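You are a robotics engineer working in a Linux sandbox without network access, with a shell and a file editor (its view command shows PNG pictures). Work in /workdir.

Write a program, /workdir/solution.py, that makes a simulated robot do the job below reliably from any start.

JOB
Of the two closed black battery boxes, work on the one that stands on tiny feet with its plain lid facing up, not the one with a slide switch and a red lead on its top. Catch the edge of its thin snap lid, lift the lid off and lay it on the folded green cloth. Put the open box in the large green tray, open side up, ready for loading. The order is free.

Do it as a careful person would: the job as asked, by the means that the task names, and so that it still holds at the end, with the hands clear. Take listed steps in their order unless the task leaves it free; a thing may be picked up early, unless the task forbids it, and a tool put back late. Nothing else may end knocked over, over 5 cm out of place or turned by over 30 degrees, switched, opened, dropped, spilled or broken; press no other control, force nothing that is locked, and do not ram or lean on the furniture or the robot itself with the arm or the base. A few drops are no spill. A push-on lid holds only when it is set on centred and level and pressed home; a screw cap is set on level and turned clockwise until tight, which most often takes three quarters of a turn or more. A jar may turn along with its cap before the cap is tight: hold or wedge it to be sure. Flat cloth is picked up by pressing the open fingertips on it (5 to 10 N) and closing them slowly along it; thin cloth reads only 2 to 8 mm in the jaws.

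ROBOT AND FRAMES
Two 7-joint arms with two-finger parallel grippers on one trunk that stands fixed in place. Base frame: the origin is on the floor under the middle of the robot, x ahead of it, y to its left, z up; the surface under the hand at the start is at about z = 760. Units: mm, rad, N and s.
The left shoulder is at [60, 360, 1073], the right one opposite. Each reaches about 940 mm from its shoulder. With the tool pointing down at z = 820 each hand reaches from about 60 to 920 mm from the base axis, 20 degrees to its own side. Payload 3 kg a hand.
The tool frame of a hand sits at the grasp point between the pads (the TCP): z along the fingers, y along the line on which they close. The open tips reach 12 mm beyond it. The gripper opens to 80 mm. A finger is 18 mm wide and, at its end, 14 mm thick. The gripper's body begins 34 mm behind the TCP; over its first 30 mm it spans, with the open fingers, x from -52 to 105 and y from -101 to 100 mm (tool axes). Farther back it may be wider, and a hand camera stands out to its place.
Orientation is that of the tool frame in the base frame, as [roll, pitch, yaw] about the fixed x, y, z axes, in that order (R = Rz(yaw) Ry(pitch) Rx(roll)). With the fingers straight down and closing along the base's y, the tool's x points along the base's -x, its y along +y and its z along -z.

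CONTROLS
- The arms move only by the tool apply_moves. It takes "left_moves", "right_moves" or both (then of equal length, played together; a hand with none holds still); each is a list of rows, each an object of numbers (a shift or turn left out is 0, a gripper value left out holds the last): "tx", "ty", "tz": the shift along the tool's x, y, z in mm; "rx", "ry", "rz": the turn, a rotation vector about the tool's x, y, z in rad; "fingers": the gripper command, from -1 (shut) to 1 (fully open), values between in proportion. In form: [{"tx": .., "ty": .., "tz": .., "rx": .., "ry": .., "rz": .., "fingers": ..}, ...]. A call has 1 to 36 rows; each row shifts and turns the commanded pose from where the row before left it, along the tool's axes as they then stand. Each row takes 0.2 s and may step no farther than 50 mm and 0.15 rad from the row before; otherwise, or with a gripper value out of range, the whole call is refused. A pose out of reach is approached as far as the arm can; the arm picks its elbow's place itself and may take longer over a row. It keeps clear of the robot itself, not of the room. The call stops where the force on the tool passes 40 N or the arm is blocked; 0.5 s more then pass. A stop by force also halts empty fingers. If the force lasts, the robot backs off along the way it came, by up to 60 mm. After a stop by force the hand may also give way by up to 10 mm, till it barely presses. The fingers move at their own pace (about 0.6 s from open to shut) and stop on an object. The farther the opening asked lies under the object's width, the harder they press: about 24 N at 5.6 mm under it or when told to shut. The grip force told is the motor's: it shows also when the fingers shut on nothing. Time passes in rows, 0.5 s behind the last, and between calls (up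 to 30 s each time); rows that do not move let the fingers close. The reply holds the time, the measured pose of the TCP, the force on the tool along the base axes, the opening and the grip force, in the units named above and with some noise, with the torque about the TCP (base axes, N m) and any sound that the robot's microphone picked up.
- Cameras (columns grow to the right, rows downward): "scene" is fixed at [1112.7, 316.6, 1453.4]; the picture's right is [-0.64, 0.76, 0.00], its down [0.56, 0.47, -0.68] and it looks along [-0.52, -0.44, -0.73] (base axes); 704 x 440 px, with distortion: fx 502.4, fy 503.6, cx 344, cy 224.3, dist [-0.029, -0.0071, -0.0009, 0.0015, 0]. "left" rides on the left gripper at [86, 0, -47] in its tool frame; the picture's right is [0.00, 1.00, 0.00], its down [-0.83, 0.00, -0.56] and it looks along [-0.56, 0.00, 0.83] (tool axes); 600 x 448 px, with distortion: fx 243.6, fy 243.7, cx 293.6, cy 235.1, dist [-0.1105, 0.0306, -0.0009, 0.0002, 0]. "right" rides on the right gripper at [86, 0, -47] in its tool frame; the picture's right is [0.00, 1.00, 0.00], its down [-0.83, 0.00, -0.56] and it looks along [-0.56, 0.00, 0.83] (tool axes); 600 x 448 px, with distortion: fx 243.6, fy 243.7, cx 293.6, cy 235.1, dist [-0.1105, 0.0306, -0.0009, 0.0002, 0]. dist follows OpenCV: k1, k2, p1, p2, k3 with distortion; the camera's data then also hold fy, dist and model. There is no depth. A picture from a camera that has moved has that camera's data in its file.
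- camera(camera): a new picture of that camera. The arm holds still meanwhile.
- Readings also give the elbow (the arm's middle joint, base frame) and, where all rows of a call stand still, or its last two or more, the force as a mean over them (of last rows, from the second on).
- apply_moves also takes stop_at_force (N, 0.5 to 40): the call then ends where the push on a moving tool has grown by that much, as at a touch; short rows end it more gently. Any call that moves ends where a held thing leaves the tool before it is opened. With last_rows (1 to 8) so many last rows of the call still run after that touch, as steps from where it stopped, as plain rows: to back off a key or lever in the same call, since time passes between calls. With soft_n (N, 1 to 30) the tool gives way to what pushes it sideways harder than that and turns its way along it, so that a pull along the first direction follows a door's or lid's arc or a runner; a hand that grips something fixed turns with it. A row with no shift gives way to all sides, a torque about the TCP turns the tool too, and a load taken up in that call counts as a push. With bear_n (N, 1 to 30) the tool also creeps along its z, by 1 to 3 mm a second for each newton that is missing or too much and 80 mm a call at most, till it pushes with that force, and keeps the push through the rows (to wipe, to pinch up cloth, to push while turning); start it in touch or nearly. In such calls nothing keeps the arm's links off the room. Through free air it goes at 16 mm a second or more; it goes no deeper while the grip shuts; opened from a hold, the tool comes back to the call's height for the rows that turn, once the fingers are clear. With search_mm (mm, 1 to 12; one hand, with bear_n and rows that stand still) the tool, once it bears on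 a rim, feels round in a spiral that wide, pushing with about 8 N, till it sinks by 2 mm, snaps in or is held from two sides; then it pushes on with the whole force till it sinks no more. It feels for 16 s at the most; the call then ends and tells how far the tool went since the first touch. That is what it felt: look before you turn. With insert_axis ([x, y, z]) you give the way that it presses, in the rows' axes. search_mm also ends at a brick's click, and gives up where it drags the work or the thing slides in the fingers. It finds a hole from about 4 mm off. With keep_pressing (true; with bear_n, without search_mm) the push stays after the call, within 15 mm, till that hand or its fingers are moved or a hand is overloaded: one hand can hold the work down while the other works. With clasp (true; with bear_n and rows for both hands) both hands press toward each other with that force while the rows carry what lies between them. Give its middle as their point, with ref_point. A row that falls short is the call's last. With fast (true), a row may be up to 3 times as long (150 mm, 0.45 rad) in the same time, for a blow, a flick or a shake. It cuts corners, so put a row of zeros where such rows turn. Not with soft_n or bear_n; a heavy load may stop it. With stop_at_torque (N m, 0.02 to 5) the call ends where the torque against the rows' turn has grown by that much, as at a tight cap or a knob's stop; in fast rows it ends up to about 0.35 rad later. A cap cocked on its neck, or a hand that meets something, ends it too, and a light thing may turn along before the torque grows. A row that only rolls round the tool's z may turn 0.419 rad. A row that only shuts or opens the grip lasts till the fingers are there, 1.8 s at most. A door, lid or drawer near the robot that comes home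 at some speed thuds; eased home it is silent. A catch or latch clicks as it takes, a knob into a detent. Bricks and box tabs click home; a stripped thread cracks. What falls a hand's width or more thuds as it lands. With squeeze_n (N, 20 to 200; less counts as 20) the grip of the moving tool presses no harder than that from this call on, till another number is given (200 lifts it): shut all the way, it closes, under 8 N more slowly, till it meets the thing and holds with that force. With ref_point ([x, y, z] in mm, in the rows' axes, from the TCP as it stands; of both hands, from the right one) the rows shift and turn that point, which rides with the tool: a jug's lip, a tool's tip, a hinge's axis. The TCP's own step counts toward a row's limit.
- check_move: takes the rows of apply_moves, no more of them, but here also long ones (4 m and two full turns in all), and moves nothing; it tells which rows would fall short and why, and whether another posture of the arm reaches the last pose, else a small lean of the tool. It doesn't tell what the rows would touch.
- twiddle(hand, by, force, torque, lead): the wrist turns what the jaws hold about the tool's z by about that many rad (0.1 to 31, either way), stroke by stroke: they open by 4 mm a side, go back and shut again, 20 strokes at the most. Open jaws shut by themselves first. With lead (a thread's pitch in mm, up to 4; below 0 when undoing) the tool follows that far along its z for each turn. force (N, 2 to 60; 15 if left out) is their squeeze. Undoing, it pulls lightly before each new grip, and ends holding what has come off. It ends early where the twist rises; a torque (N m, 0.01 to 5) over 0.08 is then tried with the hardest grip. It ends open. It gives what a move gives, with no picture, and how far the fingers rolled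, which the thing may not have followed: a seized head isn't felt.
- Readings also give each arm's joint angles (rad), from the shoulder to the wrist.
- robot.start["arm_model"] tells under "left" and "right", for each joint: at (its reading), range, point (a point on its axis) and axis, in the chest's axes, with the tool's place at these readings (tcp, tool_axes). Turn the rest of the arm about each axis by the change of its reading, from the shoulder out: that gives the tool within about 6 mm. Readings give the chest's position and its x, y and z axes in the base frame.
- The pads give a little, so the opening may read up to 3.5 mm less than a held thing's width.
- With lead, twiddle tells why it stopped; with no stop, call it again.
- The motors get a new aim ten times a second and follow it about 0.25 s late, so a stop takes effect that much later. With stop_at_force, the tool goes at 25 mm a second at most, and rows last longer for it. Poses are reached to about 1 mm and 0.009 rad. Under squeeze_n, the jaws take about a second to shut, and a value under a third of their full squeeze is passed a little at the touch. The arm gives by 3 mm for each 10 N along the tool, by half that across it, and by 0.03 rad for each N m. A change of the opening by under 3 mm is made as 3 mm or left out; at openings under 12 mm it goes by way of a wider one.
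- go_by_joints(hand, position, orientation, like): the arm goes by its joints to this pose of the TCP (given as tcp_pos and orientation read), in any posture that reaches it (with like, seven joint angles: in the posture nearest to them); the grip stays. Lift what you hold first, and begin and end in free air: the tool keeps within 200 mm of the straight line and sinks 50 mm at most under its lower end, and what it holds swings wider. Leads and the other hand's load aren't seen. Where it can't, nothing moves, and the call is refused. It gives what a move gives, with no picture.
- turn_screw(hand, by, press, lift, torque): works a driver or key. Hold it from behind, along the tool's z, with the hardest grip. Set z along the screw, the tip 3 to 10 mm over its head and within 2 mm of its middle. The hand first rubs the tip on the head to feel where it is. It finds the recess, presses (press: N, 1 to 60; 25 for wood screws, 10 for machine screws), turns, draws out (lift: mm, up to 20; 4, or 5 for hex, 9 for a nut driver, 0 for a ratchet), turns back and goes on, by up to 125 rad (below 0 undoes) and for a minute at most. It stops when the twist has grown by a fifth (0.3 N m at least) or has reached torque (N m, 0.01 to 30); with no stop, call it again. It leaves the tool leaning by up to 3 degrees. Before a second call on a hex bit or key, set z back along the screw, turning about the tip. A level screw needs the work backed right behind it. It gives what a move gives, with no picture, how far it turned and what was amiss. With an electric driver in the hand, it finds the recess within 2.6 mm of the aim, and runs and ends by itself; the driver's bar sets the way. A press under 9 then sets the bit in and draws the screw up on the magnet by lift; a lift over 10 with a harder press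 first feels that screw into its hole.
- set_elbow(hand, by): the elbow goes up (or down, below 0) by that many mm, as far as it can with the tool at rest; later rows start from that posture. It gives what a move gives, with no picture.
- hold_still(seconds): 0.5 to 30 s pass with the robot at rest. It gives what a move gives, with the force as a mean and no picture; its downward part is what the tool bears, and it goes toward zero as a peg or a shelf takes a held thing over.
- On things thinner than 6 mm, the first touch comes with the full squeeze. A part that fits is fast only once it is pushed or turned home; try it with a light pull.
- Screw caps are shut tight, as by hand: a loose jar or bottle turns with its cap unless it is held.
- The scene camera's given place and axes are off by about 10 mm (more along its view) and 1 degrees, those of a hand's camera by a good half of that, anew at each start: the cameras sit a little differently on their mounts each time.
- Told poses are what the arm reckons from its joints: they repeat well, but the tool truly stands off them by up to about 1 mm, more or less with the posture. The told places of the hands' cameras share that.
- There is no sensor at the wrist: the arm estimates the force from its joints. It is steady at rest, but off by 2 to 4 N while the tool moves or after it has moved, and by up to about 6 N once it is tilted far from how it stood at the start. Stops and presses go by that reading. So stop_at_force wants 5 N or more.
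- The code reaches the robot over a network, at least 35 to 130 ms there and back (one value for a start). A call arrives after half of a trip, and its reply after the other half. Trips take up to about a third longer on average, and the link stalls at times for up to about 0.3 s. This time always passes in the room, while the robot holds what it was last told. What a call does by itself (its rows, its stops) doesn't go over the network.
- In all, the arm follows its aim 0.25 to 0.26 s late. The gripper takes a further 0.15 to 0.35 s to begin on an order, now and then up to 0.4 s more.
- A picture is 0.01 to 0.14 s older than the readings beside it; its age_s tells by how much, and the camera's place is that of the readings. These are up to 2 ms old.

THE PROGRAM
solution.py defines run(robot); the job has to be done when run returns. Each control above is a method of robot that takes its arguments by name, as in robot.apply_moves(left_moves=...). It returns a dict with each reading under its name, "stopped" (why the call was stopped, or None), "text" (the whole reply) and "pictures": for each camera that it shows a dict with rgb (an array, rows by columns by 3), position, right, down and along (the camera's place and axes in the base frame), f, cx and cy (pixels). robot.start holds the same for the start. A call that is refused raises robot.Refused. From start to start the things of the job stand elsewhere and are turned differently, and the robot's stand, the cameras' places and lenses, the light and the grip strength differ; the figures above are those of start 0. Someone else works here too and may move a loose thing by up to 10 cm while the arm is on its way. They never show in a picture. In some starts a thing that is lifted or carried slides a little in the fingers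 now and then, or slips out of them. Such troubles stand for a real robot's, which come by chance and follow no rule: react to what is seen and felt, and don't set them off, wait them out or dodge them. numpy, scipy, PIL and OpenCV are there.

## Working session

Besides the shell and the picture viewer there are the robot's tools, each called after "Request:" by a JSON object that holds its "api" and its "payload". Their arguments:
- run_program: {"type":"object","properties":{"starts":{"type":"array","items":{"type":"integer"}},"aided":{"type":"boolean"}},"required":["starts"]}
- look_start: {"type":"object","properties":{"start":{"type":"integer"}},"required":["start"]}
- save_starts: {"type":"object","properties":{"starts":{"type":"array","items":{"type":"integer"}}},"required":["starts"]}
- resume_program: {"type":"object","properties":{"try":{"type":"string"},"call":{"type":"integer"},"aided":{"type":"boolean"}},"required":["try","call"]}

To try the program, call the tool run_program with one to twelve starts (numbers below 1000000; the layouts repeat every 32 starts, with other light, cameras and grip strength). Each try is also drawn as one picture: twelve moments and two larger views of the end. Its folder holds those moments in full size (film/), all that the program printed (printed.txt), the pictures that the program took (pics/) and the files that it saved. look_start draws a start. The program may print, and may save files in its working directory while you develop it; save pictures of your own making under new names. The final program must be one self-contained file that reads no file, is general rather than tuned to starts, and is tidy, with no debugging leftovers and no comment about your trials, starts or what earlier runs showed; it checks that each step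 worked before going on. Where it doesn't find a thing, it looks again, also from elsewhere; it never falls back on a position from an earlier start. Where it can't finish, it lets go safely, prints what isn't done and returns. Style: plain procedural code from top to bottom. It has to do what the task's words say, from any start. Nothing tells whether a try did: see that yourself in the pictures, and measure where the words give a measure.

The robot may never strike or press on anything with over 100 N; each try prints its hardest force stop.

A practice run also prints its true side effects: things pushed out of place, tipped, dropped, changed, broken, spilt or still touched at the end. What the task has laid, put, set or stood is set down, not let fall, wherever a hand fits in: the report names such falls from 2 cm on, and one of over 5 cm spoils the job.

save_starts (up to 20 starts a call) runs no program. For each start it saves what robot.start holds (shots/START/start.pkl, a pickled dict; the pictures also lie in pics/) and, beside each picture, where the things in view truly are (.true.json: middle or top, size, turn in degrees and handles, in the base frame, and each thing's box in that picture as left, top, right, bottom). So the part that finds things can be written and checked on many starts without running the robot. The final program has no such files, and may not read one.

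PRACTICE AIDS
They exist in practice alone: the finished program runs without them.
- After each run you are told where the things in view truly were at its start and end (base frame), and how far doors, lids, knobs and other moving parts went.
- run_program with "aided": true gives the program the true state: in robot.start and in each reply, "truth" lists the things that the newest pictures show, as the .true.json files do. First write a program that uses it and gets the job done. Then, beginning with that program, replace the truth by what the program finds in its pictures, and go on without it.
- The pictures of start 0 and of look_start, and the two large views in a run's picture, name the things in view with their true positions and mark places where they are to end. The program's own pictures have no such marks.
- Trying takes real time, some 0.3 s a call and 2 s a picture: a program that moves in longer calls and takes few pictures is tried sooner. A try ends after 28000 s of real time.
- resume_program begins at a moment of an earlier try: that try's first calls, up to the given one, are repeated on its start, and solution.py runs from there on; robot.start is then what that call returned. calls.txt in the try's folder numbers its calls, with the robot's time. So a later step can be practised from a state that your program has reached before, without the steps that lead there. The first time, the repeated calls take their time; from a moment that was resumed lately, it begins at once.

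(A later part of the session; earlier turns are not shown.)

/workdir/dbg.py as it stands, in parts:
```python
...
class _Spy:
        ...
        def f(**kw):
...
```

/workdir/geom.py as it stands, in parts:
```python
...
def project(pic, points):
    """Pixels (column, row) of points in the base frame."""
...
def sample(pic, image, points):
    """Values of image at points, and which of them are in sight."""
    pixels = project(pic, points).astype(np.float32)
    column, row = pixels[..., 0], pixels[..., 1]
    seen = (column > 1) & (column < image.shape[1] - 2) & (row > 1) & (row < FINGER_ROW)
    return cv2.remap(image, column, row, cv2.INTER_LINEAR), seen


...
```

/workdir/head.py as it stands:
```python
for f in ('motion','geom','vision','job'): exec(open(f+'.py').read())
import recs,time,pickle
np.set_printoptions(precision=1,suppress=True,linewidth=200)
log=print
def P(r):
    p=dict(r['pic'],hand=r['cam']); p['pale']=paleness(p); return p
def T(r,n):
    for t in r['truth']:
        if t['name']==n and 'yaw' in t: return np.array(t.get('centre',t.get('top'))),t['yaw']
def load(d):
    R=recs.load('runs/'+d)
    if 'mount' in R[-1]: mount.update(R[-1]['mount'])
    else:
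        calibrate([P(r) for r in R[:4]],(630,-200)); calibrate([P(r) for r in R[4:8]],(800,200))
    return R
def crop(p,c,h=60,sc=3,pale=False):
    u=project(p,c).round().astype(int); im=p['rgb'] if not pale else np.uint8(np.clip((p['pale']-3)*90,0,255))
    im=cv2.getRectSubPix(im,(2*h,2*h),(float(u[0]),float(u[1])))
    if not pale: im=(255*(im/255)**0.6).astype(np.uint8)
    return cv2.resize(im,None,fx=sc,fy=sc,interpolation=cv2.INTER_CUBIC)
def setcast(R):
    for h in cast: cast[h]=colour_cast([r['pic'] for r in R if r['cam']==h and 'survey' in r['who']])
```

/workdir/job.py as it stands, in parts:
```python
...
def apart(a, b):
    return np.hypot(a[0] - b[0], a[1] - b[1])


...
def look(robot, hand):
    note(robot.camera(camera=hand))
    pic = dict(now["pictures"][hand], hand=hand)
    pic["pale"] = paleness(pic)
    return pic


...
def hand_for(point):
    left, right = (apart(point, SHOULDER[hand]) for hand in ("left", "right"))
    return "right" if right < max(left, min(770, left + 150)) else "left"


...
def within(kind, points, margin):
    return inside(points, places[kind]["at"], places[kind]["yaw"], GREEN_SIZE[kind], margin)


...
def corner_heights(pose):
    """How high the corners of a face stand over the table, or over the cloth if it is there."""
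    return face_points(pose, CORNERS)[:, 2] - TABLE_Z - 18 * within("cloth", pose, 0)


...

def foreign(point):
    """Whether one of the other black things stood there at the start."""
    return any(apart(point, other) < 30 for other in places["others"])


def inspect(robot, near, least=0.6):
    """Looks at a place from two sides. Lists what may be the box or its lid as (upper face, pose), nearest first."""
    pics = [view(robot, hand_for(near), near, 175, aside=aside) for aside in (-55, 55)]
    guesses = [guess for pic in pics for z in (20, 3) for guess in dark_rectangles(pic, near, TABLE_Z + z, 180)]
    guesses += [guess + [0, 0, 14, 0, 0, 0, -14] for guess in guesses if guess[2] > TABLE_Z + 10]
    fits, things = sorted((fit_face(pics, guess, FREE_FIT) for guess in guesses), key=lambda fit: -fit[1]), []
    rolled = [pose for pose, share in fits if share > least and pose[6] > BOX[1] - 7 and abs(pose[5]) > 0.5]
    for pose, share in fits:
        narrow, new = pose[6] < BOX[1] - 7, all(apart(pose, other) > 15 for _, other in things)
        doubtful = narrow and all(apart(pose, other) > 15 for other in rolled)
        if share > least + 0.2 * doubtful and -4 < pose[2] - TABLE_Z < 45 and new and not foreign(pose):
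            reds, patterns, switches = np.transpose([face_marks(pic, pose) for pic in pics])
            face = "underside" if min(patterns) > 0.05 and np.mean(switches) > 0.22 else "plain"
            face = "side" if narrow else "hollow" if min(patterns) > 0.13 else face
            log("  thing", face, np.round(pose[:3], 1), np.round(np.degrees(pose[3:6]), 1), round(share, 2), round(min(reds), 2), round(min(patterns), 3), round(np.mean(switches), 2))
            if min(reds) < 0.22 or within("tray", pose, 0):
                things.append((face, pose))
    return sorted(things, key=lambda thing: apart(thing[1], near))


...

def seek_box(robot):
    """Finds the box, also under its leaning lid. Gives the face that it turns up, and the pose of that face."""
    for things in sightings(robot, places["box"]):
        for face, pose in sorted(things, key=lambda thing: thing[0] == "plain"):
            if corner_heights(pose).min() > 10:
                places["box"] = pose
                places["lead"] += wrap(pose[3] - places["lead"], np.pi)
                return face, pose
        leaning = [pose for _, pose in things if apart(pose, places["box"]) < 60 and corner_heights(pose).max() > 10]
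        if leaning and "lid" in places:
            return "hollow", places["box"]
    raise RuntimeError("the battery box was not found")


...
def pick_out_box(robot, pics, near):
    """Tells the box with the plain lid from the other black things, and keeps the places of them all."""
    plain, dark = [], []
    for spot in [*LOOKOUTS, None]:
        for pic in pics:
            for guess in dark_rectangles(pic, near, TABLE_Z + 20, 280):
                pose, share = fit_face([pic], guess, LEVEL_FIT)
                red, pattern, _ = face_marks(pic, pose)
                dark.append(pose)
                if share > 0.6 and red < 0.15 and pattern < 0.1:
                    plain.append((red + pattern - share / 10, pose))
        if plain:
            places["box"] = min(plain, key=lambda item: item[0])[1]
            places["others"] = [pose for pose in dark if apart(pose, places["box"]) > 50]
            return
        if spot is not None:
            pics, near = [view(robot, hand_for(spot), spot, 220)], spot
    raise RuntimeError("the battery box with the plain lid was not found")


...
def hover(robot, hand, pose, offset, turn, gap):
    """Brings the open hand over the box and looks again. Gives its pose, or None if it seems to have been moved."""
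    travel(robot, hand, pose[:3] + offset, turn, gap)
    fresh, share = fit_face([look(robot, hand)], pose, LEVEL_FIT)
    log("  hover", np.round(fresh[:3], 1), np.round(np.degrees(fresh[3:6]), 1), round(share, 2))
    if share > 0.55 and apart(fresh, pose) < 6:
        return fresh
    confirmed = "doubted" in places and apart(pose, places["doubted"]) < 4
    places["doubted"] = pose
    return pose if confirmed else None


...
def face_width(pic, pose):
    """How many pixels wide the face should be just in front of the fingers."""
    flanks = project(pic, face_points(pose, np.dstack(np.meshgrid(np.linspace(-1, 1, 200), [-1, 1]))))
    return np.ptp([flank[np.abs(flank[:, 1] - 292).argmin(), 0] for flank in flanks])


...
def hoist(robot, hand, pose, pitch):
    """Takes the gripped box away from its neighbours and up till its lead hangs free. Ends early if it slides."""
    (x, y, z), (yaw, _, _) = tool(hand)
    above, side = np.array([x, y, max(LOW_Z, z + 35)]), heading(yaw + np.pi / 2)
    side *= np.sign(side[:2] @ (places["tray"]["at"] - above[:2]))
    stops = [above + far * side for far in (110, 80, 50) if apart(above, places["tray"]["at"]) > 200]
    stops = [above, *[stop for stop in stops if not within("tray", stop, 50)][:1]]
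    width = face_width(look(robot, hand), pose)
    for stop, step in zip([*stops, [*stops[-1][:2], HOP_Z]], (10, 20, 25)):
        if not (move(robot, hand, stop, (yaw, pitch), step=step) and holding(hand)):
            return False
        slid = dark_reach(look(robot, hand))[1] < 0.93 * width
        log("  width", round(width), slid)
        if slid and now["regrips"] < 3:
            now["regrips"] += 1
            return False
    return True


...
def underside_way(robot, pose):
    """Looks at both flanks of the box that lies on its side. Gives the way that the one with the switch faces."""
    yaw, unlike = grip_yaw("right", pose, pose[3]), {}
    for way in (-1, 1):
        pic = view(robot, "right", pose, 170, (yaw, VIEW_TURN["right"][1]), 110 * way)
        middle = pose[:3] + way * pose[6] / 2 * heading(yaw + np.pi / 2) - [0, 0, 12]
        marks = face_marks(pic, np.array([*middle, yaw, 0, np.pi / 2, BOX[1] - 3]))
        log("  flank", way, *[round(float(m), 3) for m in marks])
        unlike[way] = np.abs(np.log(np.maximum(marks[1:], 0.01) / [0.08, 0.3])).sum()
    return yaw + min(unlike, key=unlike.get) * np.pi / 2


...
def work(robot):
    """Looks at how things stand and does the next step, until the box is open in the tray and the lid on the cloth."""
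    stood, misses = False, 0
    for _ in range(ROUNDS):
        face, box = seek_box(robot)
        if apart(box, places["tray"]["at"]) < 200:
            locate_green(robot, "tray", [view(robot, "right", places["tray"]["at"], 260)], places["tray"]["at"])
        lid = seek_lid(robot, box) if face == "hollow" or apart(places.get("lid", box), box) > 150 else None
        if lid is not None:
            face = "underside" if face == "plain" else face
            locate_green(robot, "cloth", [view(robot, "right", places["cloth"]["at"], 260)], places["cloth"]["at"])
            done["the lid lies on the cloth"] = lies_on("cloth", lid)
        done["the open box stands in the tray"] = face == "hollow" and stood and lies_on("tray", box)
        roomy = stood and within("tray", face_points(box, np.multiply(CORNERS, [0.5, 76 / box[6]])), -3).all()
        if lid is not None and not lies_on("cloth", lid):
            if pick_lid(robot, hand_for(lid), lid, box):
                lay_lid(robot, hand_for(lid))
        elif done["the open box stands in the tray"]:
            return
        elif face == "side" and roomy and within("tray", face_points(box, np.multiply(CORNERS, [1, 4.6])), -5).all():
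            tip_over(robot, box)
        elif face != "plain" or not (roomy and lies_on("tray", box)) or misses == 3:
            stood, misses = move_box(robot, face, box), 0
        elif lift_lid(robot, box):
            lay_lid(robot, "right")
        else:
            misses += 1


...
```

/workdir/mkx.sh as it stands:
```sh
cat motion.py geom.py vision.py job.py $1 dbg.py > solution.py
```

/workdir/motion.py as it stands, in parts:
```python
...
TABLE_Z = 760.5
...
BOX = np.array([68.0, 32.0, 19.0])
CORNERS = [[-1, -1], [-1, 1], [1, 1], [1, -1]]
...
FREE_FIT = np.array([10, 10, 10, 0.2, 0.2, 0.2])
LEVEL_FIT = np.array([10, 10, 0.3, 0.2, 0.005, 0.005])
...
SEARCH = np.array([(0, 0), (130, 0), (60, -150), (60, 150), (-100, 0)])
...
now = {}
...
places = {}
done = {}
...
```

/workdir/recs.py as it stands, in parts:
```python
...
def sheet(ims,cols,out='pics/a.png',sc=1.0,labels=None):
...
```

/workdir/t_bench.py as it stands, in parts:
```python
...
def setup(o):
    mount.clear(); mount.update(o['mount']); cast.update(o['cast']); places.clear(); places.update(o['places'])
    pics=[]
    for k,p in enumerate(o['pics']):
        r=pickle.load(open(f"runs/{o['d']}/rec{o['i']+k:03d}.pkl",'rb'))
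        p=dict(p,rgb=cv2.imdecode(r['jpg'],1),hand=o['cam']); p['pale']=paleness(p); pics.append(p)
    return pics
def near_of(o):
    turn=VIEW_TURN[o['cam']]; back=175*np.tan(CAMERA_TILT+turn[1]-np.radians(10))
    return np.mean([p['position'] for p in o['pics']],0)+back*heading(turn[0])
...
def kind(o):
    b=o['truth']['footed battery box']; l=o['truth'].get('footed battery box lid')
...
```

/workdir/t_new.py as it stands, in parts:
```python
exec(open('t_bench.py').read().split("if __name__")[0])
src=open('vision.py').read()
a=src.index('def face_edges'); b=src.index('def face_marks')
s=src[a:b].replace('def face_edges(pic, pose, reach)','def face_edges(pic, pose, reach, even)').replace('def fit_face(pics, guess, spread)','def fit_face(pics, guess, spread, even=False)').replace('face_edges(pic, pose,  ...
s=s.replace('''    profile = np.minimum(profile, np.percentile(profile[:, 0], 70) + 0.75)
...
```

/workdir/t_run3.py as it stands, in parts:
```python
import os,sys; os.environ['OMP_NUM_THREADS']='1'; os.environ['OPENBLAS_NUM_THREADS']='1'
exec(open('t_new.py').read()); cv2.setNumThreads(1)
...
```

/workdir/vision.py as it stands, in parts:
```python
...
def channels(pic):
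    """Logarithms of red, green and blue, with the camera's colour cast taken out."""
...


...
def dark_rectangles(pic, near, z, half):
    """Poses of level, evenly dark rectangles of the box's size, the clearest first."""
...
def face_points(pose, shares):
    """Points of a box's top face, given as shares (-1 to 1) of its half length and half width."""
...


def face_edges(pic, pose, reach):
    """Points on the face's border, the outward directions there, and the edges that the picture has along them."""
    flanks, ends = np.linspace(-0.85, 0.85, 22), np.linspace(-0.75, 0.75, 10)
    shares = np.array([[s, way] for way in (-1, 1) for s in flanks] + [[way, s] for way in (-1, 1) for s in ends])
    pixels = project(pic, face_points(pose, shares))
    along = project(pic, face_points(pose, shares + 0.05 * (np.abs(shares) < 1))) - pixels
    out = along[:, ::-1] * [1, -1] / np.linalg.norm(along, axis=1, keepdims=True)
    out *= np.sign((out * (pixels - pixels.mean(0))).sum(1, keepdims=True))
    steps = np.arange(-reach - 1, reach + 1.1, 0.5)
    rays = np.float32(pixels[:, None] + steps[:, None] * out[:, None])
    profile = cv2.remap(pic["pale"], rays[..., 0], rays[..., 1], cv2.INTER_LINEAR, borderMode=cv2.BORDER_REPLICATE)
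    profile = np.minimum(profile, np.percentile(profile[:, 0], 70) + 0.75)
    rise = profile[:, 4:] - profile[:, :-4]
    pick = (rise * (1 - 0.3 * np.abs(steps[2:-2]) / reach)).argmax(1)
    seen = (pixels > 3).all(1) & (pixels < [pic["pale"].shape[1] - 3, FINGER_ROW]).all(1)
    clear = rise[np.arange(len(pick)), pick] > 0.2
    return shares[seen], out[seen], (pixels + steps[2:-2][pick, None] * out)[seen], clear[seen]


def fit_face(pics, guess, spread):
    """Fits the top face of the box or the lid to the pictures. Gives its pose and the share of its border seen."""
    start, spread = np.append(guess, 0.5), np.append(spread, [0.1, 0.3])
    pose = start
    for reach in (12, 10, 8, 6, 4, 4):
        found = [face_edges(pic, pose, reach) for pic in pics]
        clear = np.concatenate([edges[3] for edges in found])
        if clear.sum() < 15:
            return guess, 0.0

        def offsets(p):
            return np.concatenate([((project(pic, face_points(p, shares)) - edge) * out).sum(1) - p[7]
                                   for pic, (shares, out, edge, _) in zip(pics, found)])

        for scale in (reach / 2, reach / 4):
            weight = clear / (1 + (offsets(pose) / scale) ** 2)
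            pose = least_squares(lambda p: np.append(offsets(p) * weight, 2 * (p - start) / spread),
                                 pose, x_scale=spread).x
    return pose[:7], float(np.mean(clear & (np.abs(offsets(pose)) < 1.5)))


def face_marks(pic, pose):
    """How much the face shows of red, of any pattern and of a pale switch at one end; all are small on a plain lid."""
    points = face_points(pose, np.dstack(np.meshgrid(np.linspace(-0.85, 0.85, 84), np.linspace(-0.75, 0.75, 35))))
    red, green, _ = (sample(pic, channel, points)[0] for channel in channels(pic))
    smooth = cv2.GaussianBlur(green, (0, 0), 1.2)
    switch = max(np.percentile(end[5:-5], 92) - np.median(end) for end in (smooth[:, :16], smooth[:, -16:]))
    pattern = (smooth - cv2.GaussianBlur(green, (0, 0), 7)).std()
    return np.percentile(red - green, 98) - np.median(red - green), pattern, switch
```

```bash
cd /workdir && cat /tmp/bash_jobs.1000/5cd8e78e818f/stdout; cat > t_sel.py <<'EOF'
exec(open('t_bench.py').read().split("if __name__")[0])
import collections,sys
F={**pickle.load(open('fitsc0.pkl','rb')),**pickle.load(open('fitsc1.pkl','rb'))}
O={(o['d'],o['i']):o for o in B}
def cls(pose,marks):
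    reds,patterns,switches=marks
    face = "underside" if min(patterns) > 0.05 and np.mean(switches) > 0.22 else "plain"
    return "side" if pose[6] < 25 else "hollow" if min(patterns) > 0.13 else face
def old(fs,least=0.6):
    fits=sorted([f for f in fs if not f[2]],key=lambda f:-f[1]); things=[]
    rolled=[p for p,s,_,_ in fits if s>least and p[6]>25 and abs(p[5])>0.5]
    for pose,share,_,m in fits:
        narrow,new=pose[6]<25,all(apart(pose,o[1])>15 for o in things)
        doubtful=narrow and all(apart(pose,o)>15 for o in rolled)
        if share>least+0.2*doubtful and -4<pose[2]-TABLE_Z<45 and new and not foreign(pose) and (min(m[0])<0.22 or within('tray',pose,0)): things.append((cls(pose,m),pose,share))
    return things
def new(fs,least=0.6,extra=0.03,pen=0.3,evenpen=0.03):
    things=[]
    for pose,share,even,m in sorted(fs,key=lambda f:pen*abs(f[0][5])*(f[0][6]>25)+evenpen*f[2]-f[1]):
        narrow,new=pose[6]<25,all(apart(pose,o[1])>15 for o in things)
        if share>least+extra*narrow and 25*narrow-4<pose[2]-TABLE_Z<45 and new and not foreign(pose) and (min(m[0])<0.22 or within('tray',pose,0)): things.append((cls(pose,m),pose,share))
    return things
def judge(o,things):
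    b=o['truth'].get('footed battery box'); l=o['truth'].get('footed battery box lid'); out=[]
    for face,pose,share in things:
        d={n:apart(pose,t['centre'])+abs(pose[2]-t['foot_top_z'][1])/3 for n,t in (('box',b),('lid',l)) if t}
        n=min(d,key=d.get)
        if b and kind(o).startswith('closed') and d['box']<25: n='box'
        out.append((n if d[n]<25 else 'FALSE',face,pose,share,d[n]))
    return out
def show(J): return '; '.join(f"{n}:{f} {s:.2f} d{d:.0f} h{corner_heights(p).min():.0f} r{np.degrees(p[5]):.0f}" for n,f,p,s,d in J)
if __name__=='__main__':
    for key,fs in F.items():
        o=O[key]; places.clear(); places.update(o['places']); places.setdefault('others',[])
        a,b=judge(o,old(fs)),judge(o,new(fs))
        sig=lambda J:sorted((n,f,round(d/6)) for n,f,p,s,d in J)
        if sig(a)!=sig(b) or any(x[0]=='FALSE' for x in b):
            bx=o['truth'].get('footed battery box')
            print(key[0],key[1],kind(o) if bx else '-',round(apart(near_of(o),bx['centre'])) if bx else '','| OLD',show(a),'| NEW',show(b))
EOF
python3 t_sel.py | cut -c1-230
```

```text
444
444

real	10m15.997s
user	10m8.369s
sys	0m2.792s
048_start98 14 lidnear-up 14 | OLD  | NEW lid:plain 0.91 d2 h18 r4; box:hollow 0.66 d6 h16 r6
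048_start98 143 lidnear-up 13 | OLD box:hollow 0.88 d6 h0 r-7; lid:plain 0.78 d2 h1 r-7 | NEW box:hollow 0.85 d2 h19 r-0; lid:plain 0.78 d2 h1 r-7
054_start108 19 open-up 67 | OLD box:hollow 0.73 d15 h-5 r16 | NEW box:side 0.75 d4 h16 r-14; box:hollow 0.71 d19 h2 r17
057_start114 23 open-up 0 | OLD box:hollow 0.96 d1 h17 r-2 | NEW box:hollow 0.96 d1 h17 r-2; FALSE:side 0.64 d57 h24 r-11
068_start14 38 open-side 22 | OLD  | NEW box:side 0.84 d2 h33 r14
068_start14 59 open-side 21 | OLD box:side 0.74 d4 h32 r-1 | NEW box:side 0.91 d2 h29 r20
068_start14 87 open-side 11 | OLD box:hollow 0.60 d8 h31 r26 | NEW box:side 0.67 d2 h30 r16
068_start7 22 lidnear-up 60 | OLD  | NEW lid:plain 0.73 d2 h19 r-10; lid:side 0.65 d18 h12 r41
053_start108 49 open-up 3 | OLD lid:plain 0.95 d1 h1 r1; box:hollow 0.84 d2 h15 r-3; FALSE:plain 0.63 d49 h27 r-26 | NEW lid:plain 0.95 d1 h1 r1; box:hollow 0.84 d2 h15 r-3; FALSE:plain 0.63 d49 h27 r-26
038_start38 12 closed-up 12 | OLD box:plain 0.99 d1 h19 r-2 | NEW box:plain 0.99 d1 h18 r-2; FALSE:side 0.66 d59 h24 r-10
048_start102 19 open-up 1 | OLD box:hollow 0.98 d1 h16 r-1; FALSE:plain 0.62 d57 h27 r22 | NEW box:hollow 0.98 d1 h16 r-1; FALSE:plain 0.62 d57 h27 r22
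048_start98 19 lidnear-up 24 | OLD  | NEW lid:plain 0.79 d3 h17 r3; box:hollow 0.65 d6 h16 r6
048_start98 33 open-up 148 | OLD FALSE:plain 0.61 d33 h5 r-5 | NEW FALSE:plain 0.75 d27 h12 r-2
048_start98 102 lidnear-up 11 | OLD  | NEW lid:plain 0.84 d2 h19 r-0
057_start124 62 open-lean 679 | OLD FALSE:side 0.80 d716 h21 r17 | NEW FALSE:side 0.80 d716 h21 r17; FALSE:side 0.71 d688 h29 r-5
057_start124 71 open-side 1056 | OLD FALSE:hollow 0.61 d1011 h21 r-2 | NEW FALSE:side 0.73 d1028 h27 r20; FALSE:side 0.70 d1015 h29 r-7
057_start124 131 open-side 1154 | OLD  | NEW FALSE:side 0.79 d1024 h21 r20
057_start124 165 open-side 1071 | OLD  | NEW FALSE:side 0.73 d1087 h28 r22; FALSE:side 0.73 d1074 h30 r-5
058_start108 28 open-up 2 | OLD box:hollow 0.91 d1 h16 r-2; FALSE:plain 0.61 d58 h27 r-23 | NEW box:hollow 0.91 d1 h16 r-2; FALSE:plain 0.61 d58 h27 r-23
058_start20 25 lidnear-up 57 | OLD lid:underside 0.92 d1 h-0 r-2; box:hollow 0.63 d1 h16 r4; FALSE:hollow 0.61 d26 h1 r1 | NEW lid:underside 0.92 d2 h-0 r-1; FALSE:side 0.67 d65 h29 r-41; box:hollow 0.63 d1 h16 r4; FALSE:hollow 0.
068_start10 48 open-down 23 | OLD box:underside 0.66 d2 h5 r-3 | NEW box:plain 0.92 d1 h15 r3
068_start14 80 open-side 6 | OLD  | NEW box:side 0.72 d2 h30 r15
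048_start98 11 lidnear-up 31 | OLD lid:plain 0.62 d3 h16 r-6 | NEW lid:plain 0.89 d3 h19 r-2
048_start98 39 lidnear-up 24 | OLD box:hollow 0.60 d2 h18 r-0 | NEW lid:plain 0.73 d1 h18 r1; box:hollow 0.60 d2 h18 r-0
058_start20 94 open-up 62 | OLD lid:plain 1.00 d1 h0 r-1; box:hollow 0.76 d4 h13 r-17; box:hollow 0.73 d20 h-11 r15 | NEW lid:plain 1.00 d1 h0 r-1; box:side 0.77 d4 h17 r-21; box:hollow 0.73 d20 h-11 r15
068_start14 26 open-side 29 | OLD  | NEW box:side 0.71 d3 h32 r6
068_start14 47 open-side 21 | OLD  | NEW box:side 0.78 d3 h33 r5
068_start14 70 open-side 35 | OLD  | NEW box:side 0.69 d3 h22 r-35
068_start4 41 open-side 8 | OLD box:underside 0.61 d19 h2 r5 | NEW box:side 0.75 d3 h29 r9
048_start98 17 lidnear-up 3 | OLD  | NEW lid:plain 0.89 d2 h17 r4; box:hollow 0.66 d6 h17 r6
048_start98 24 lidnear-up 25 | OLD  | NEW lid:plain 0.80 d3 h17 r2; box:hollow 0.67 d6 h16 r6
048_start98 65 open-up 480 | OLD  | NEW FALSE:side 0.66 d532 h23 r-7
048_start98 155 open-up 14 | OLD box:hollow 0.95 d6 h0 r-8 | NEW box:hollow 0.95 d1 h19 r-1
054_start108 11 open-down 22 | OLD box:underside 0.98 d2 h13 r-1; FALSE:plain 0.62 d49 h27 r23 | NEW box:underside 0.98 d2 h13 r-1; FALSE:plain 0.62 d49 h27 r23
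054_start108 25 open-up 70 | OLD box:hollow 0.77 d15 h0 r10 | NEW box:side 0.77 d4 h16 r-24; box:hollow 0.71 d20 h-5 r9
057_start124 68 open-side 1053 | OLD  | NEW FALSE:side 0.65 d1024 h25 r24; FALSE:side 0.64 d1015 h29 r-4
057_start124 77 open-side 1063 | OLD  | NEW FALSE:side 0.71 d1028 h27 r24; FALSE:side 0.69 d1015 h29 r-5
058_start20 22 lidnear-up 2 | OLD lid:plain 0.90 d2 h-3 r5; box:hollow 0.79 d1 h15 r-0; FALSE:hollow 0.62 d26 h0 r3 | NEW lid:plain 0.90 d2 h-3 r5; box:hollow 0.79 d1 h15 r-0; FALSE:hollow 0.62 d26 h0 r3
068_start10 54 open-down 71 | OLD box:underside 0.70 d3 h2 r-10 | NEW box:hollow 0.78 d7 h14 r2
068_start14 29 open-side 5 | OLD box:side 0.77 d3 h33 r2 | NEW box:side 0.90 d2 h31 r18
068_start14 73 open-side 4 | OLD  | NEW box:side 0.64 d2 h29 r16
068_start4 43 open-side 34 | OLD box:plain 0.82 d6 h6 r-58 | NEW box:side 0.71 d4 h24 r-28
```

```bash
cd /workdir && cat > t_false.py <<'EOF'
exec(open('t_sel.py').read().split("if __name__")[0])
ims=[];L=[]
def tone(pic,pose):
    pts=face_points(pose, np.dstack(np.meshgrid(np.linspace(-0.85, 0.85, 84), np.linspace(-0.75, 0.75, 35))))
    r,g,b=(sample(pic,c,pts)[0] for c in channels(pic))
    return np.median(g-b),np.median(g-r),np.median(g)
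T=collections.defaultdict(list)
for key,fs in F.items():
    o=O[key]; places.clear(); places.update(o['places']); places.setdefault('others',[])
    J=judge(o,new(fs))
    if not J: continue
    pics=setup(o); places.setdefault('others',[])
    for n,f,p,s,d in J:
        t=np.array([tone(q,p) for q in pics]); T[n=='FALSE',f].append(t.mean(0))
        if n=='FALSE':
            print(key,f,round(s,2),round(d),np.round(t*100).ravel())
            q=dict(pics[0]); im=q['rgb'].copy(); cv2.polylines(im,[project(q,face_points(p,CORNERS)).round().astype(np.int32)],True,(255,255,0),1); q['rgb']=im
            ims.append(crop(q,p[:3],70,1.4)); L.append(f"{key[0]} {key[1]} {f}")
for k,v in sorted(T.items()): print(k,len(v),np.round(100*np.percentile(v,[0,5,50,95,100],axis=0)).T.tolist())
recs.sheet(ims,8,labels=L)
EOF
python3 t_false.py
```

```text
Traceback (most recent call last):
  File "/workdir/t_false.py", line 1, in <module>
    exec(open('t_sel.py').read().split("if __name__")[0])
    ~~~~^^^^^^^^^^^^^^^^^^^^^^^^^^^^^^^^^^^^^^^^^^^^^^^^^
  File "<string>", line 1
    exec(open('t_bench.py').read().split("
                                         ^
SyntaxError: unterminated string literal (detected at line 1)
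```

View /workdir/pics/a.png

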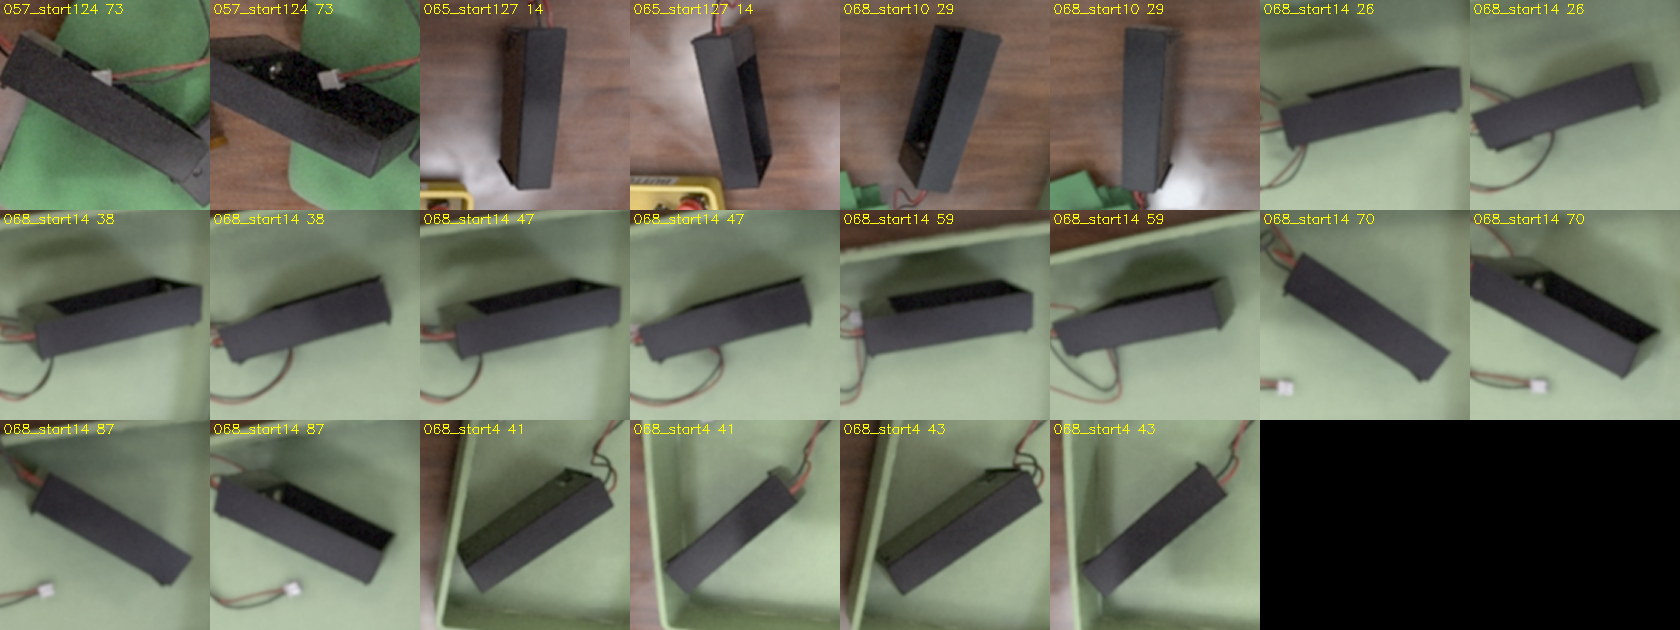

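```bash
cd /workdir && sed -i '1s/.*/exec(open("t_sel.py").read().rsplit("if __name__",1)[0])/' t_false.py && python3 t_false.py
```

```text
('057_start114', 23) side 0.64 57 [ 69.  30. 359.  29.  16. 447.]
('053_start108', 49) plain 0.63 49 [ 57.  30. 409.  29.  18. 481.]
('038_start38', 12) side 0.66 59 [ 57.  28. 409.  30.  15. 497.]
('048_start102', 19) plain 0.62 57 [ 60.  27. 402.  30.  16. 487.]
('048_start98', 33) plain 0.75 27 [  0.   0.   0.  -2.  -8. 377.]
('057_start124', 62) side 0.8 716 [ -4.  -1. 467.  -5.  -1. 436.]
('057_start124', 62) side 0.71 688 [ -4.   0. 472.  -5.  -0. 441.]
('057_start124', 71) side 0.73 1028 [ -4.  -1. 456.  -4.  -1. 439.]
('057_start124', 71) side 0.7 1015 [ -5.   0. 465.  -5.  -0. 440.]
('057_start124', 131) side 0.79 1024 [ -3.  -0. 465.  -5.  -1. 453.]
('057_start124', 165) side 0.73 1087 [ -4.  -1. 455.  -4.  -1. 431.]
('057_start124', 165) side 0.73 1074 [ -5.   0. 465.  -5.  -0. 432.]
('058_start108', 28) plain 0.61 58 [ 59.  31. 401.  31.  18. 481.]
('058_start20', 25) side 0.67 65 [ 26.  10. 490.  52.  24. 405.]
('058_start20', 25) hollow 0.61 26 [ -4.  -2. 292.  -6.  -2. 339.]
('048_start98', 65) side 0.66 532 [ -2.  -3. 443.  -1.  -3. 429.]
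('054_start108', 11) plain 0.62 49 [ 58.  31. 395.  30.  17. 481.]
('057_start124', 68) side 0.65 1024 [ -5.  -0. 456.  -4.  -1. 433.]
('057_start124', 68) side 0.64 1015 [ -6.   1. 470.  -4.  -1. 436.]
('057_start124', 77) side 0.71 1028 [ -5.  -1. 463.  -4.  -1. 444.]
('057_start124', 77) side 0.69 1015 [ -5.   1. 475.  -4.  -1. 443.]
('058_start20', 22) hollow 0.62 26 [ -4.  -2. 311.  -6.  -2. 338.]
(False, 'hollow') 108 [[-9.0, -8.0, -7.0, -2.0, -2.0], [-8.0, -4.0, -2.0, 0.0, 1.0], [138.0, 279.0, 317.0, 359.0, 377.0]]
(False, 'plain') 304 [[-11.0, -10.0, -7.0, -2.0, -1.0], [-8.0, -7.0, -2.0, 0.0, 1.0], [323.0, 346.0, 373.0, 393.0, 412.0]]
(False, 'side') 43 [[-12.0, -12.0, -10.0, -6.0, 19.0], [-3.0, -2.0, -0.0, 2.0, 10.0], [299.0, 308.0, 354.0, 390.0, 392.0]]
(False, 'underside') 22 [[-11.0, -11.0, -9.0, -5.0, -5.0], [-5.0, -4.0, -1.0, 0.0, 0.0], [247.0, 254.0, 356.0, 368.0, 378.0]]
(True, 'hollow') 2 [[-5.0, -5.0, -5.0, -5.0, -5.0], [-2.0, -2.0, -2.0, -2.0, -2.0], [315.0, 316.0, 320.0, 324.0, 325.0]]
(True, 'plain') 5 [[-1.0, 8.0, 44.0, 45.0, 45.0], [-4.0, 1.0, 24.0, 24.0, 25.0], [189.0, 239.0, 441.0, 445.0, 445.0]]
(True, 'side') 15 [[-5.0, -5.0, -4.0, 45.0, 49.0], [-3.0, -2.0, -0.0, 22.0, 23.0], [403.0, 426.0, 451.0, 459.0, 459.0]]
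```

View /workdir/pics/a.png

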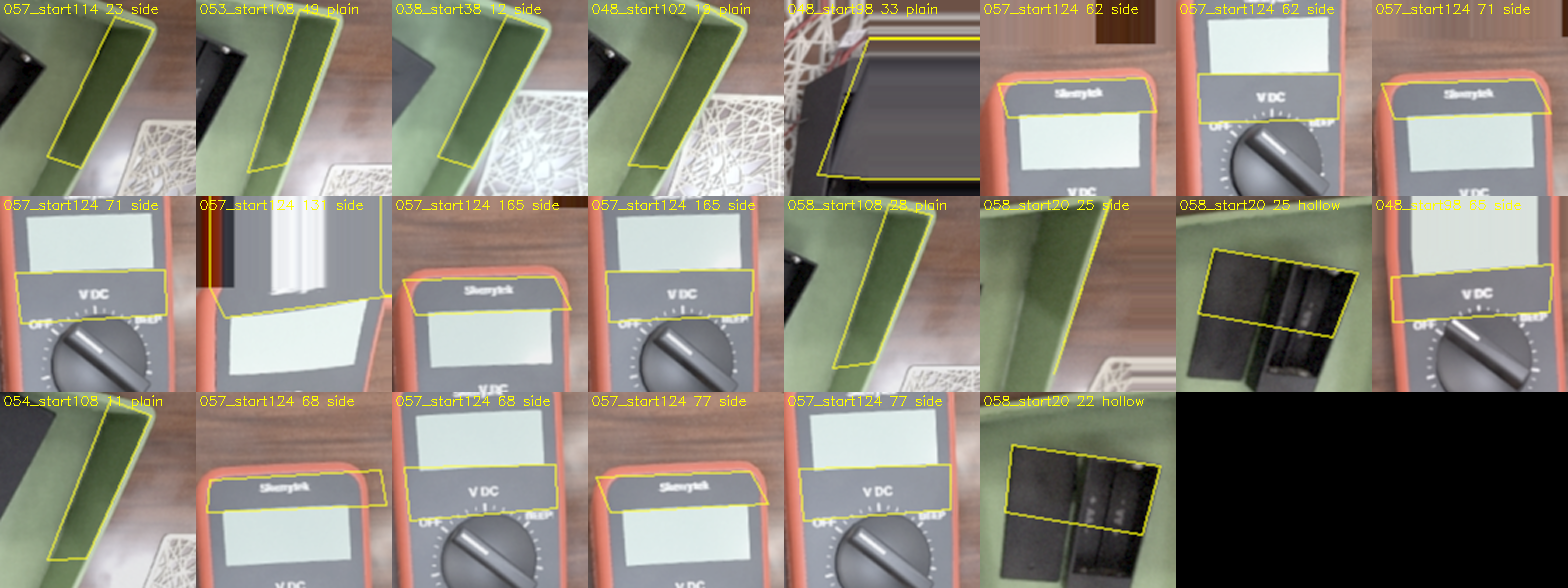

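```bash
cd /workdir && cp vision.py bak/vision_v11.py && cp motion.py bak/motion_v11.py && python3 - <<'EOF'
def edit(f,pairs):
    s=open(f).read()
    for a,b in pairs:
        assert s.count(a)==1,(f,a,s.count(a))
        s=s.replace(a,b)
    open(f,'w').write(s)
edit('vision.py',[
('def face_edges(pic, pose, reach):','def face_edges(pic, pose, reach, even):'),
('''    profile = np.minimum(profile, np.percentile(profile[:, 0], 70) + 0.75)
''','''    profile -= np.percentile(profile[:, 0], 50 if even else 70)
    profile = np.minimum(np.abs(profile) if even else profile, 0.75)
'''),
('''def fit_face(pics, guess, spread):
    """Fits the top face of the box or the lid to the pictures. Gives its pose and the share of its border seen."""
''','''def fit_face(pics, guess, spread, even=False):
    """Fits the top face of the box or the lid to the pictures. Gives its pose and the share of its border seen.

    The border is where it gets paler; on a face taken to be of even tone, also where it gets darker.
    """
'''),
('face_edges(pic, pose, reach) for','face_edges(pic, pose, reach, even) for'),
('''    """How much the face shows of red, of any pattern and of a pale switch at one end; all are small on a plain lid."""''',
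 '''    """How much the face shows of red, of any pattern, of a pale switch at one end and of the tray's tint."""'''),
('red, green, _ = (sample','red, green, blue = (sample'),
('np.median(red - green), pattern, switch','np.median(red - green), pattern, switch, np.median(green - blue)'),
])
s=open('job.py').read()
a=s.index('def inspect('); b=s.index('def seek_box(')
s=s[:a]+'''def inspect(robot, near, radius=50, least=0.6):
    """Looks at a place from two sides. Lists what may be the box or its lid as (upper face, pose), nearest first."""
    pics = [view(robot, hand_for(near), near, 175, aside=aside) for aside in (-55, 55)]
    guesses = [guess for pic in pics for z in (20, 3) for guess in dark_rectangles(pic, near, TABLE_Z + z, 180)]
    guesses = [guess for guess in guesses if apart(guess, near) < radius + 20]
    guesses += [guess + [0, 0, 14, 0, 0, 0, -14] for guess in guesses if guess[2] > TABLE_Z + 10]
    fits, things = [fit_face(pics, guess, FREE_FIT, even) for guess in guesses for even in (False, True)], []
    for pose, share in sorted(fits, key=lambda fit: 0.3 * abs(fit[0][5]) * (not narrow(fit[0])) - fit[1]):
        in_tray = within("tray", pose, 0)
        clear = share > least + 0.15 * (narrow(pose) and not in_tray)
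        placed = apart(pose, near) < radius and (24 if narrow(pose) else -4) < pose[2] - TABLE_Z < 45
        if clear and placed and not foreign(pose) and all(apart(pose, other) > 15 for _, other in things):
            reds, patterns, switches, tints = np.transpose([face_marks(pic, pose) for pic in pics])
            face = "underside" if min(patterns) > 0.05 and np.mean(switches) > 0.22 else "plain"
            face = "side" if narrow(pose) else "hollow" if min(patterns) > 0.13 else face
            log("  thing", face, np.round(pose[:3], 1), np.round(np.degrees(pose[3:6]), 1), round(share, 2), round(min(reds), 2), round(min(patterns), 3), round(np.mean(switches), 2), round(min(tints), 2))
            if min(tints) < 0.18 and (in_tray or min(reds) < 0.22):
                things.append((face, pose))
    return sorted(things, key=lambda thing: apart(thing[1], near))


def sightings(robot, near):
    """Yields what is seen at near, then wherever something black shows around it, then any vaguer outline by near."""
    yield inspect(robot, near)
    visited = []
    for shift in SEARCH:
        centre = near[:2] + shift
        for spot in dark_rectangles(view(robot, hand_for(centre), centre, 260), centre, TABLE_Z + 12, 240)[:4]:
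            if apart(spot, near) < 300 and not foreign(spot) and all(apart(spot, other) > 15 for other in visited):
                visited.append(spot)
                yield inspect(robot, spot)
    for least in (0.6, 0.45):
        yield inspect(robot, near, 100, least)


'''+s[b:]
open('job.py','w').write(s)
edit('job.py',[
('''def foreign(point):''','''def narrow(pose):
    """Whether that face is a flank of the box."""
    return pose[6] < BOX[1] - 7


def foreign(point):'''),
('corner_heights(pose).min() > 10:','corner_heights(pose).min() > 8:'),
('red, pattern, _ = face_marks(pic, pose)','red, pattern = face_marks(pic, pose)[:2]'),
('np.maximum(marks[1:], 0.01)','np.maximum(marks[1:3], 0.01)'),
('''    fresh, share = fit_face([look(robot, hand)], pose, LEVEL_FIT)
''','''    pic = look(robot, hand)
    fresh, share = max((fit_face([pic], pose, LEVEL_FIT, even) for even in (False, True)), key=lambda fit: fit[1])
'''),
('''    width = face_width(look(robot, hand), pose)
''','''    width = face_width(look(robot, hand), np.append(pose[:6], min(pose[6], now[hand + "_finger_gap"] + 0.5)))
'''),
('''        face, box = seek_box(robot)
        if apart(box, places["tray"]''','''        done["the open box stands in the tray"] = False
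        face, box = seek_box(robot)
        if apart(box, places["tray"]'''),
])
EOF
grep -n "face_marks\|fit_face" job.py
cat > t_sel2.py <<'EOF'
import os,sys; os.environ['OMP_NUM_THREADS']='1'; os.environ['OPENBLAS_NUM_THREADS']='1'
exec(open("t_sel.py").read().rsplit("if __name__",1)[0]); cv2.setNumThreads(1)
log=lambda *a:None
k=int(sys.argv[1]); n=0; same=0
for j,(key,fs) in enumerate(F.items()):
    if j%2!=k: continue
    o=O[key]; pics=setup(o); places.setdefault('others',[]); near=near_of(o); it=iter(pics)
    view=lambda *a,**kw: next(it)
    b=judge(o,[(f,p,0) for f,p in inspect(None,near)]); a=judge(o,[t for t in old(fs) if apart(t[1],near)<50])
    sig=lambda J:sorted((n,f,round(d/8)) for n,f,p,s,d in J); n+=1
    if sig(a)!=sig(b) or any(x[0]=='FALSE' for x in b):
        bx=o['truth'].get('footed battery box')
        print(key[0],key[1],kind(o) if bx else '-',round(apart(near,bx['centre'])) if bx else '','| OLD',show(a),'| NEW',show(b).replace('0.00 ',''),flush=True)
print(n)
EOF
python3 t_sel2.py 0 > /tmp/s0.txt 2>&1 & python3 t_sel2.py 1 > /tmp/s1.txt 2>&1; wait; cat /tmp/s0.txt /tmp/s1.txt | cut -c1-200
```

```text
151:    fits, things = [fit_face(pics, guess, FREE_FIT, even) for guess in guesses for even in (False, True)], []
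157:            reds, patterns, switches, tints = np.transpose([face_marks(pic, pose) for pic in pics])
210:                pose, share = fit_face([pic], guess, LEVEL_FIT)
211:                red, pattern = face_marks(pic, pose)[:2]
256:    fresh, share = max((fit_face([pic], pose, LEVEL_FIT, even) for even in (False, True)), key=lambda fit: fit[1])
502:        marks = face_marks(pic, np.array([*middle, yaw, 0, np.pi / 2, BOX[1] - 3]))
Still running in the background as job /tmp/bash_jobs.1000/a3392dcfb6b1 (pid 13518).
```

```bash
cd /workdir; cat /tmp/s0.txt /tmp/s1.txt | cut -c1-200
```

```text
048_start98 14 lidnear-up 14 | OLD  | NEW lid:plain d2 h18 r4; box:hollow d6 h16 r6
053_start108 49 open-up 3 | OLD box:hollow 0.84 d2 h15 r-3; FALSE:plain 0.63 d49 h27 r-26 | NEW box:hollow d2 h15 r-3
048_start98 19 lidnear-up 24 | OLD  | NEW lid:plain d3 h17 r3; box:hollow d6 h16 r6
057_start124 71 open-side 1056 | OLD FALSE:hollow 0.61 d1011 h21 r-2 | NEW FALSE:hollow d1011 h22 r0
058_start20 25 lidnear-up 57 | OLD lid:underside 0.92 d1 h-0 r-2; FALSE:hollow 0.61 d26 h1 r1 | NEW lid:underside d2 h-0 r-1; FALSE:hollow d26 h1 r1
068_start10 48 open-down 23 | OLD box:underside 0.66 d2 h5 r-3 | NEW box:plain d1 h15 r3
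048_start98 39 lidnear-up 24 | OLD box:hollow 0.60 d2 h18 r-0 | NEW lid:plain d1 h18 r1; box:hollow d2 h18 r-1
068_start14 26 open-side 29 | OLD  | NEW box:side d3 h32 r6
068_start14 70 open-side 35 | OLD  | NEW box:side d3 h22 r-35
068_start4 41 open-side 8 | OLD box:underside 0.61 d19 h2 r5 | NEW box:side d3 h29 r9
038_start38 17 closed-up 4 | OLD box:plain 0.86 d3 h19 r-4 | NEW box:plain d4 h19 r4
048_start98 24 lidnear-up 25 | OLD  | NEW lid:plain d3 h17 r2; box:hollow d6 h16 r6
048_start98 155 open-up 14 | OLD box:hollow 0.95 d6 h0 r-8 | NEW box:hollow d1 h19 r-1
068_start14 73 open-side 4 | OLD  | NEW box:side d2 h29 r16
068_start4 43 open-side 34 | OLD box:plain 0.82 d6 h6 r-58 | NEW box:side d4 h24 r-28
222
048_start98 143 lidnear-up 13 | OLD box:hollow 0.88 d6 h0 r-7; lid:plain 0.78 d2 h1 r-7 | NEW box:hollow d2 h19 r-0; lid:plain d2 h3 r-1
068_start14 38 open-side 22 | OLD  | NEW box:side d2 h33 r14
068_start14 87 open-side 11 | OLD box:hollow 0.60 d8 h31 r26 | NEW box:side d2 h30 r16
048_start98 102 lidnear-up 11 | OLD  | NEW lid:plain d2 h19 r-0
068_start14 80 open-side 6 | OLD  | NEW box:side d2 h30 r15
068_start14 47 open-side 21 | OLD  | NEW box:side d3 h33 r5
068_start14 105 open-up 54 | OLD  | NEW box:hollow d6 h15 r-8
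048_start98 17 lidnear-up 3 | OLD  | NEW box:hollow d6 h17 r6; lid:plain d2 h17 r4
058_start20 22 lidnear-up 2 | OLD lid:plain 0.90 d2 h-3 r5; box:hollow 0.79 d1 h15 r-0; FALSE:hollow 0.62 d26 h0 r3 | NEW box:hollow d1 h15 r-0; FALSE:hollow d26 h1 r2; lid:plain d2 h-3 r5
222
```

```bash
cd /workdir && bash mkx.sh x15.py && python3 -c "import ast;ast.parse(open('solution.py').read())"
```

```text
(no output)
```

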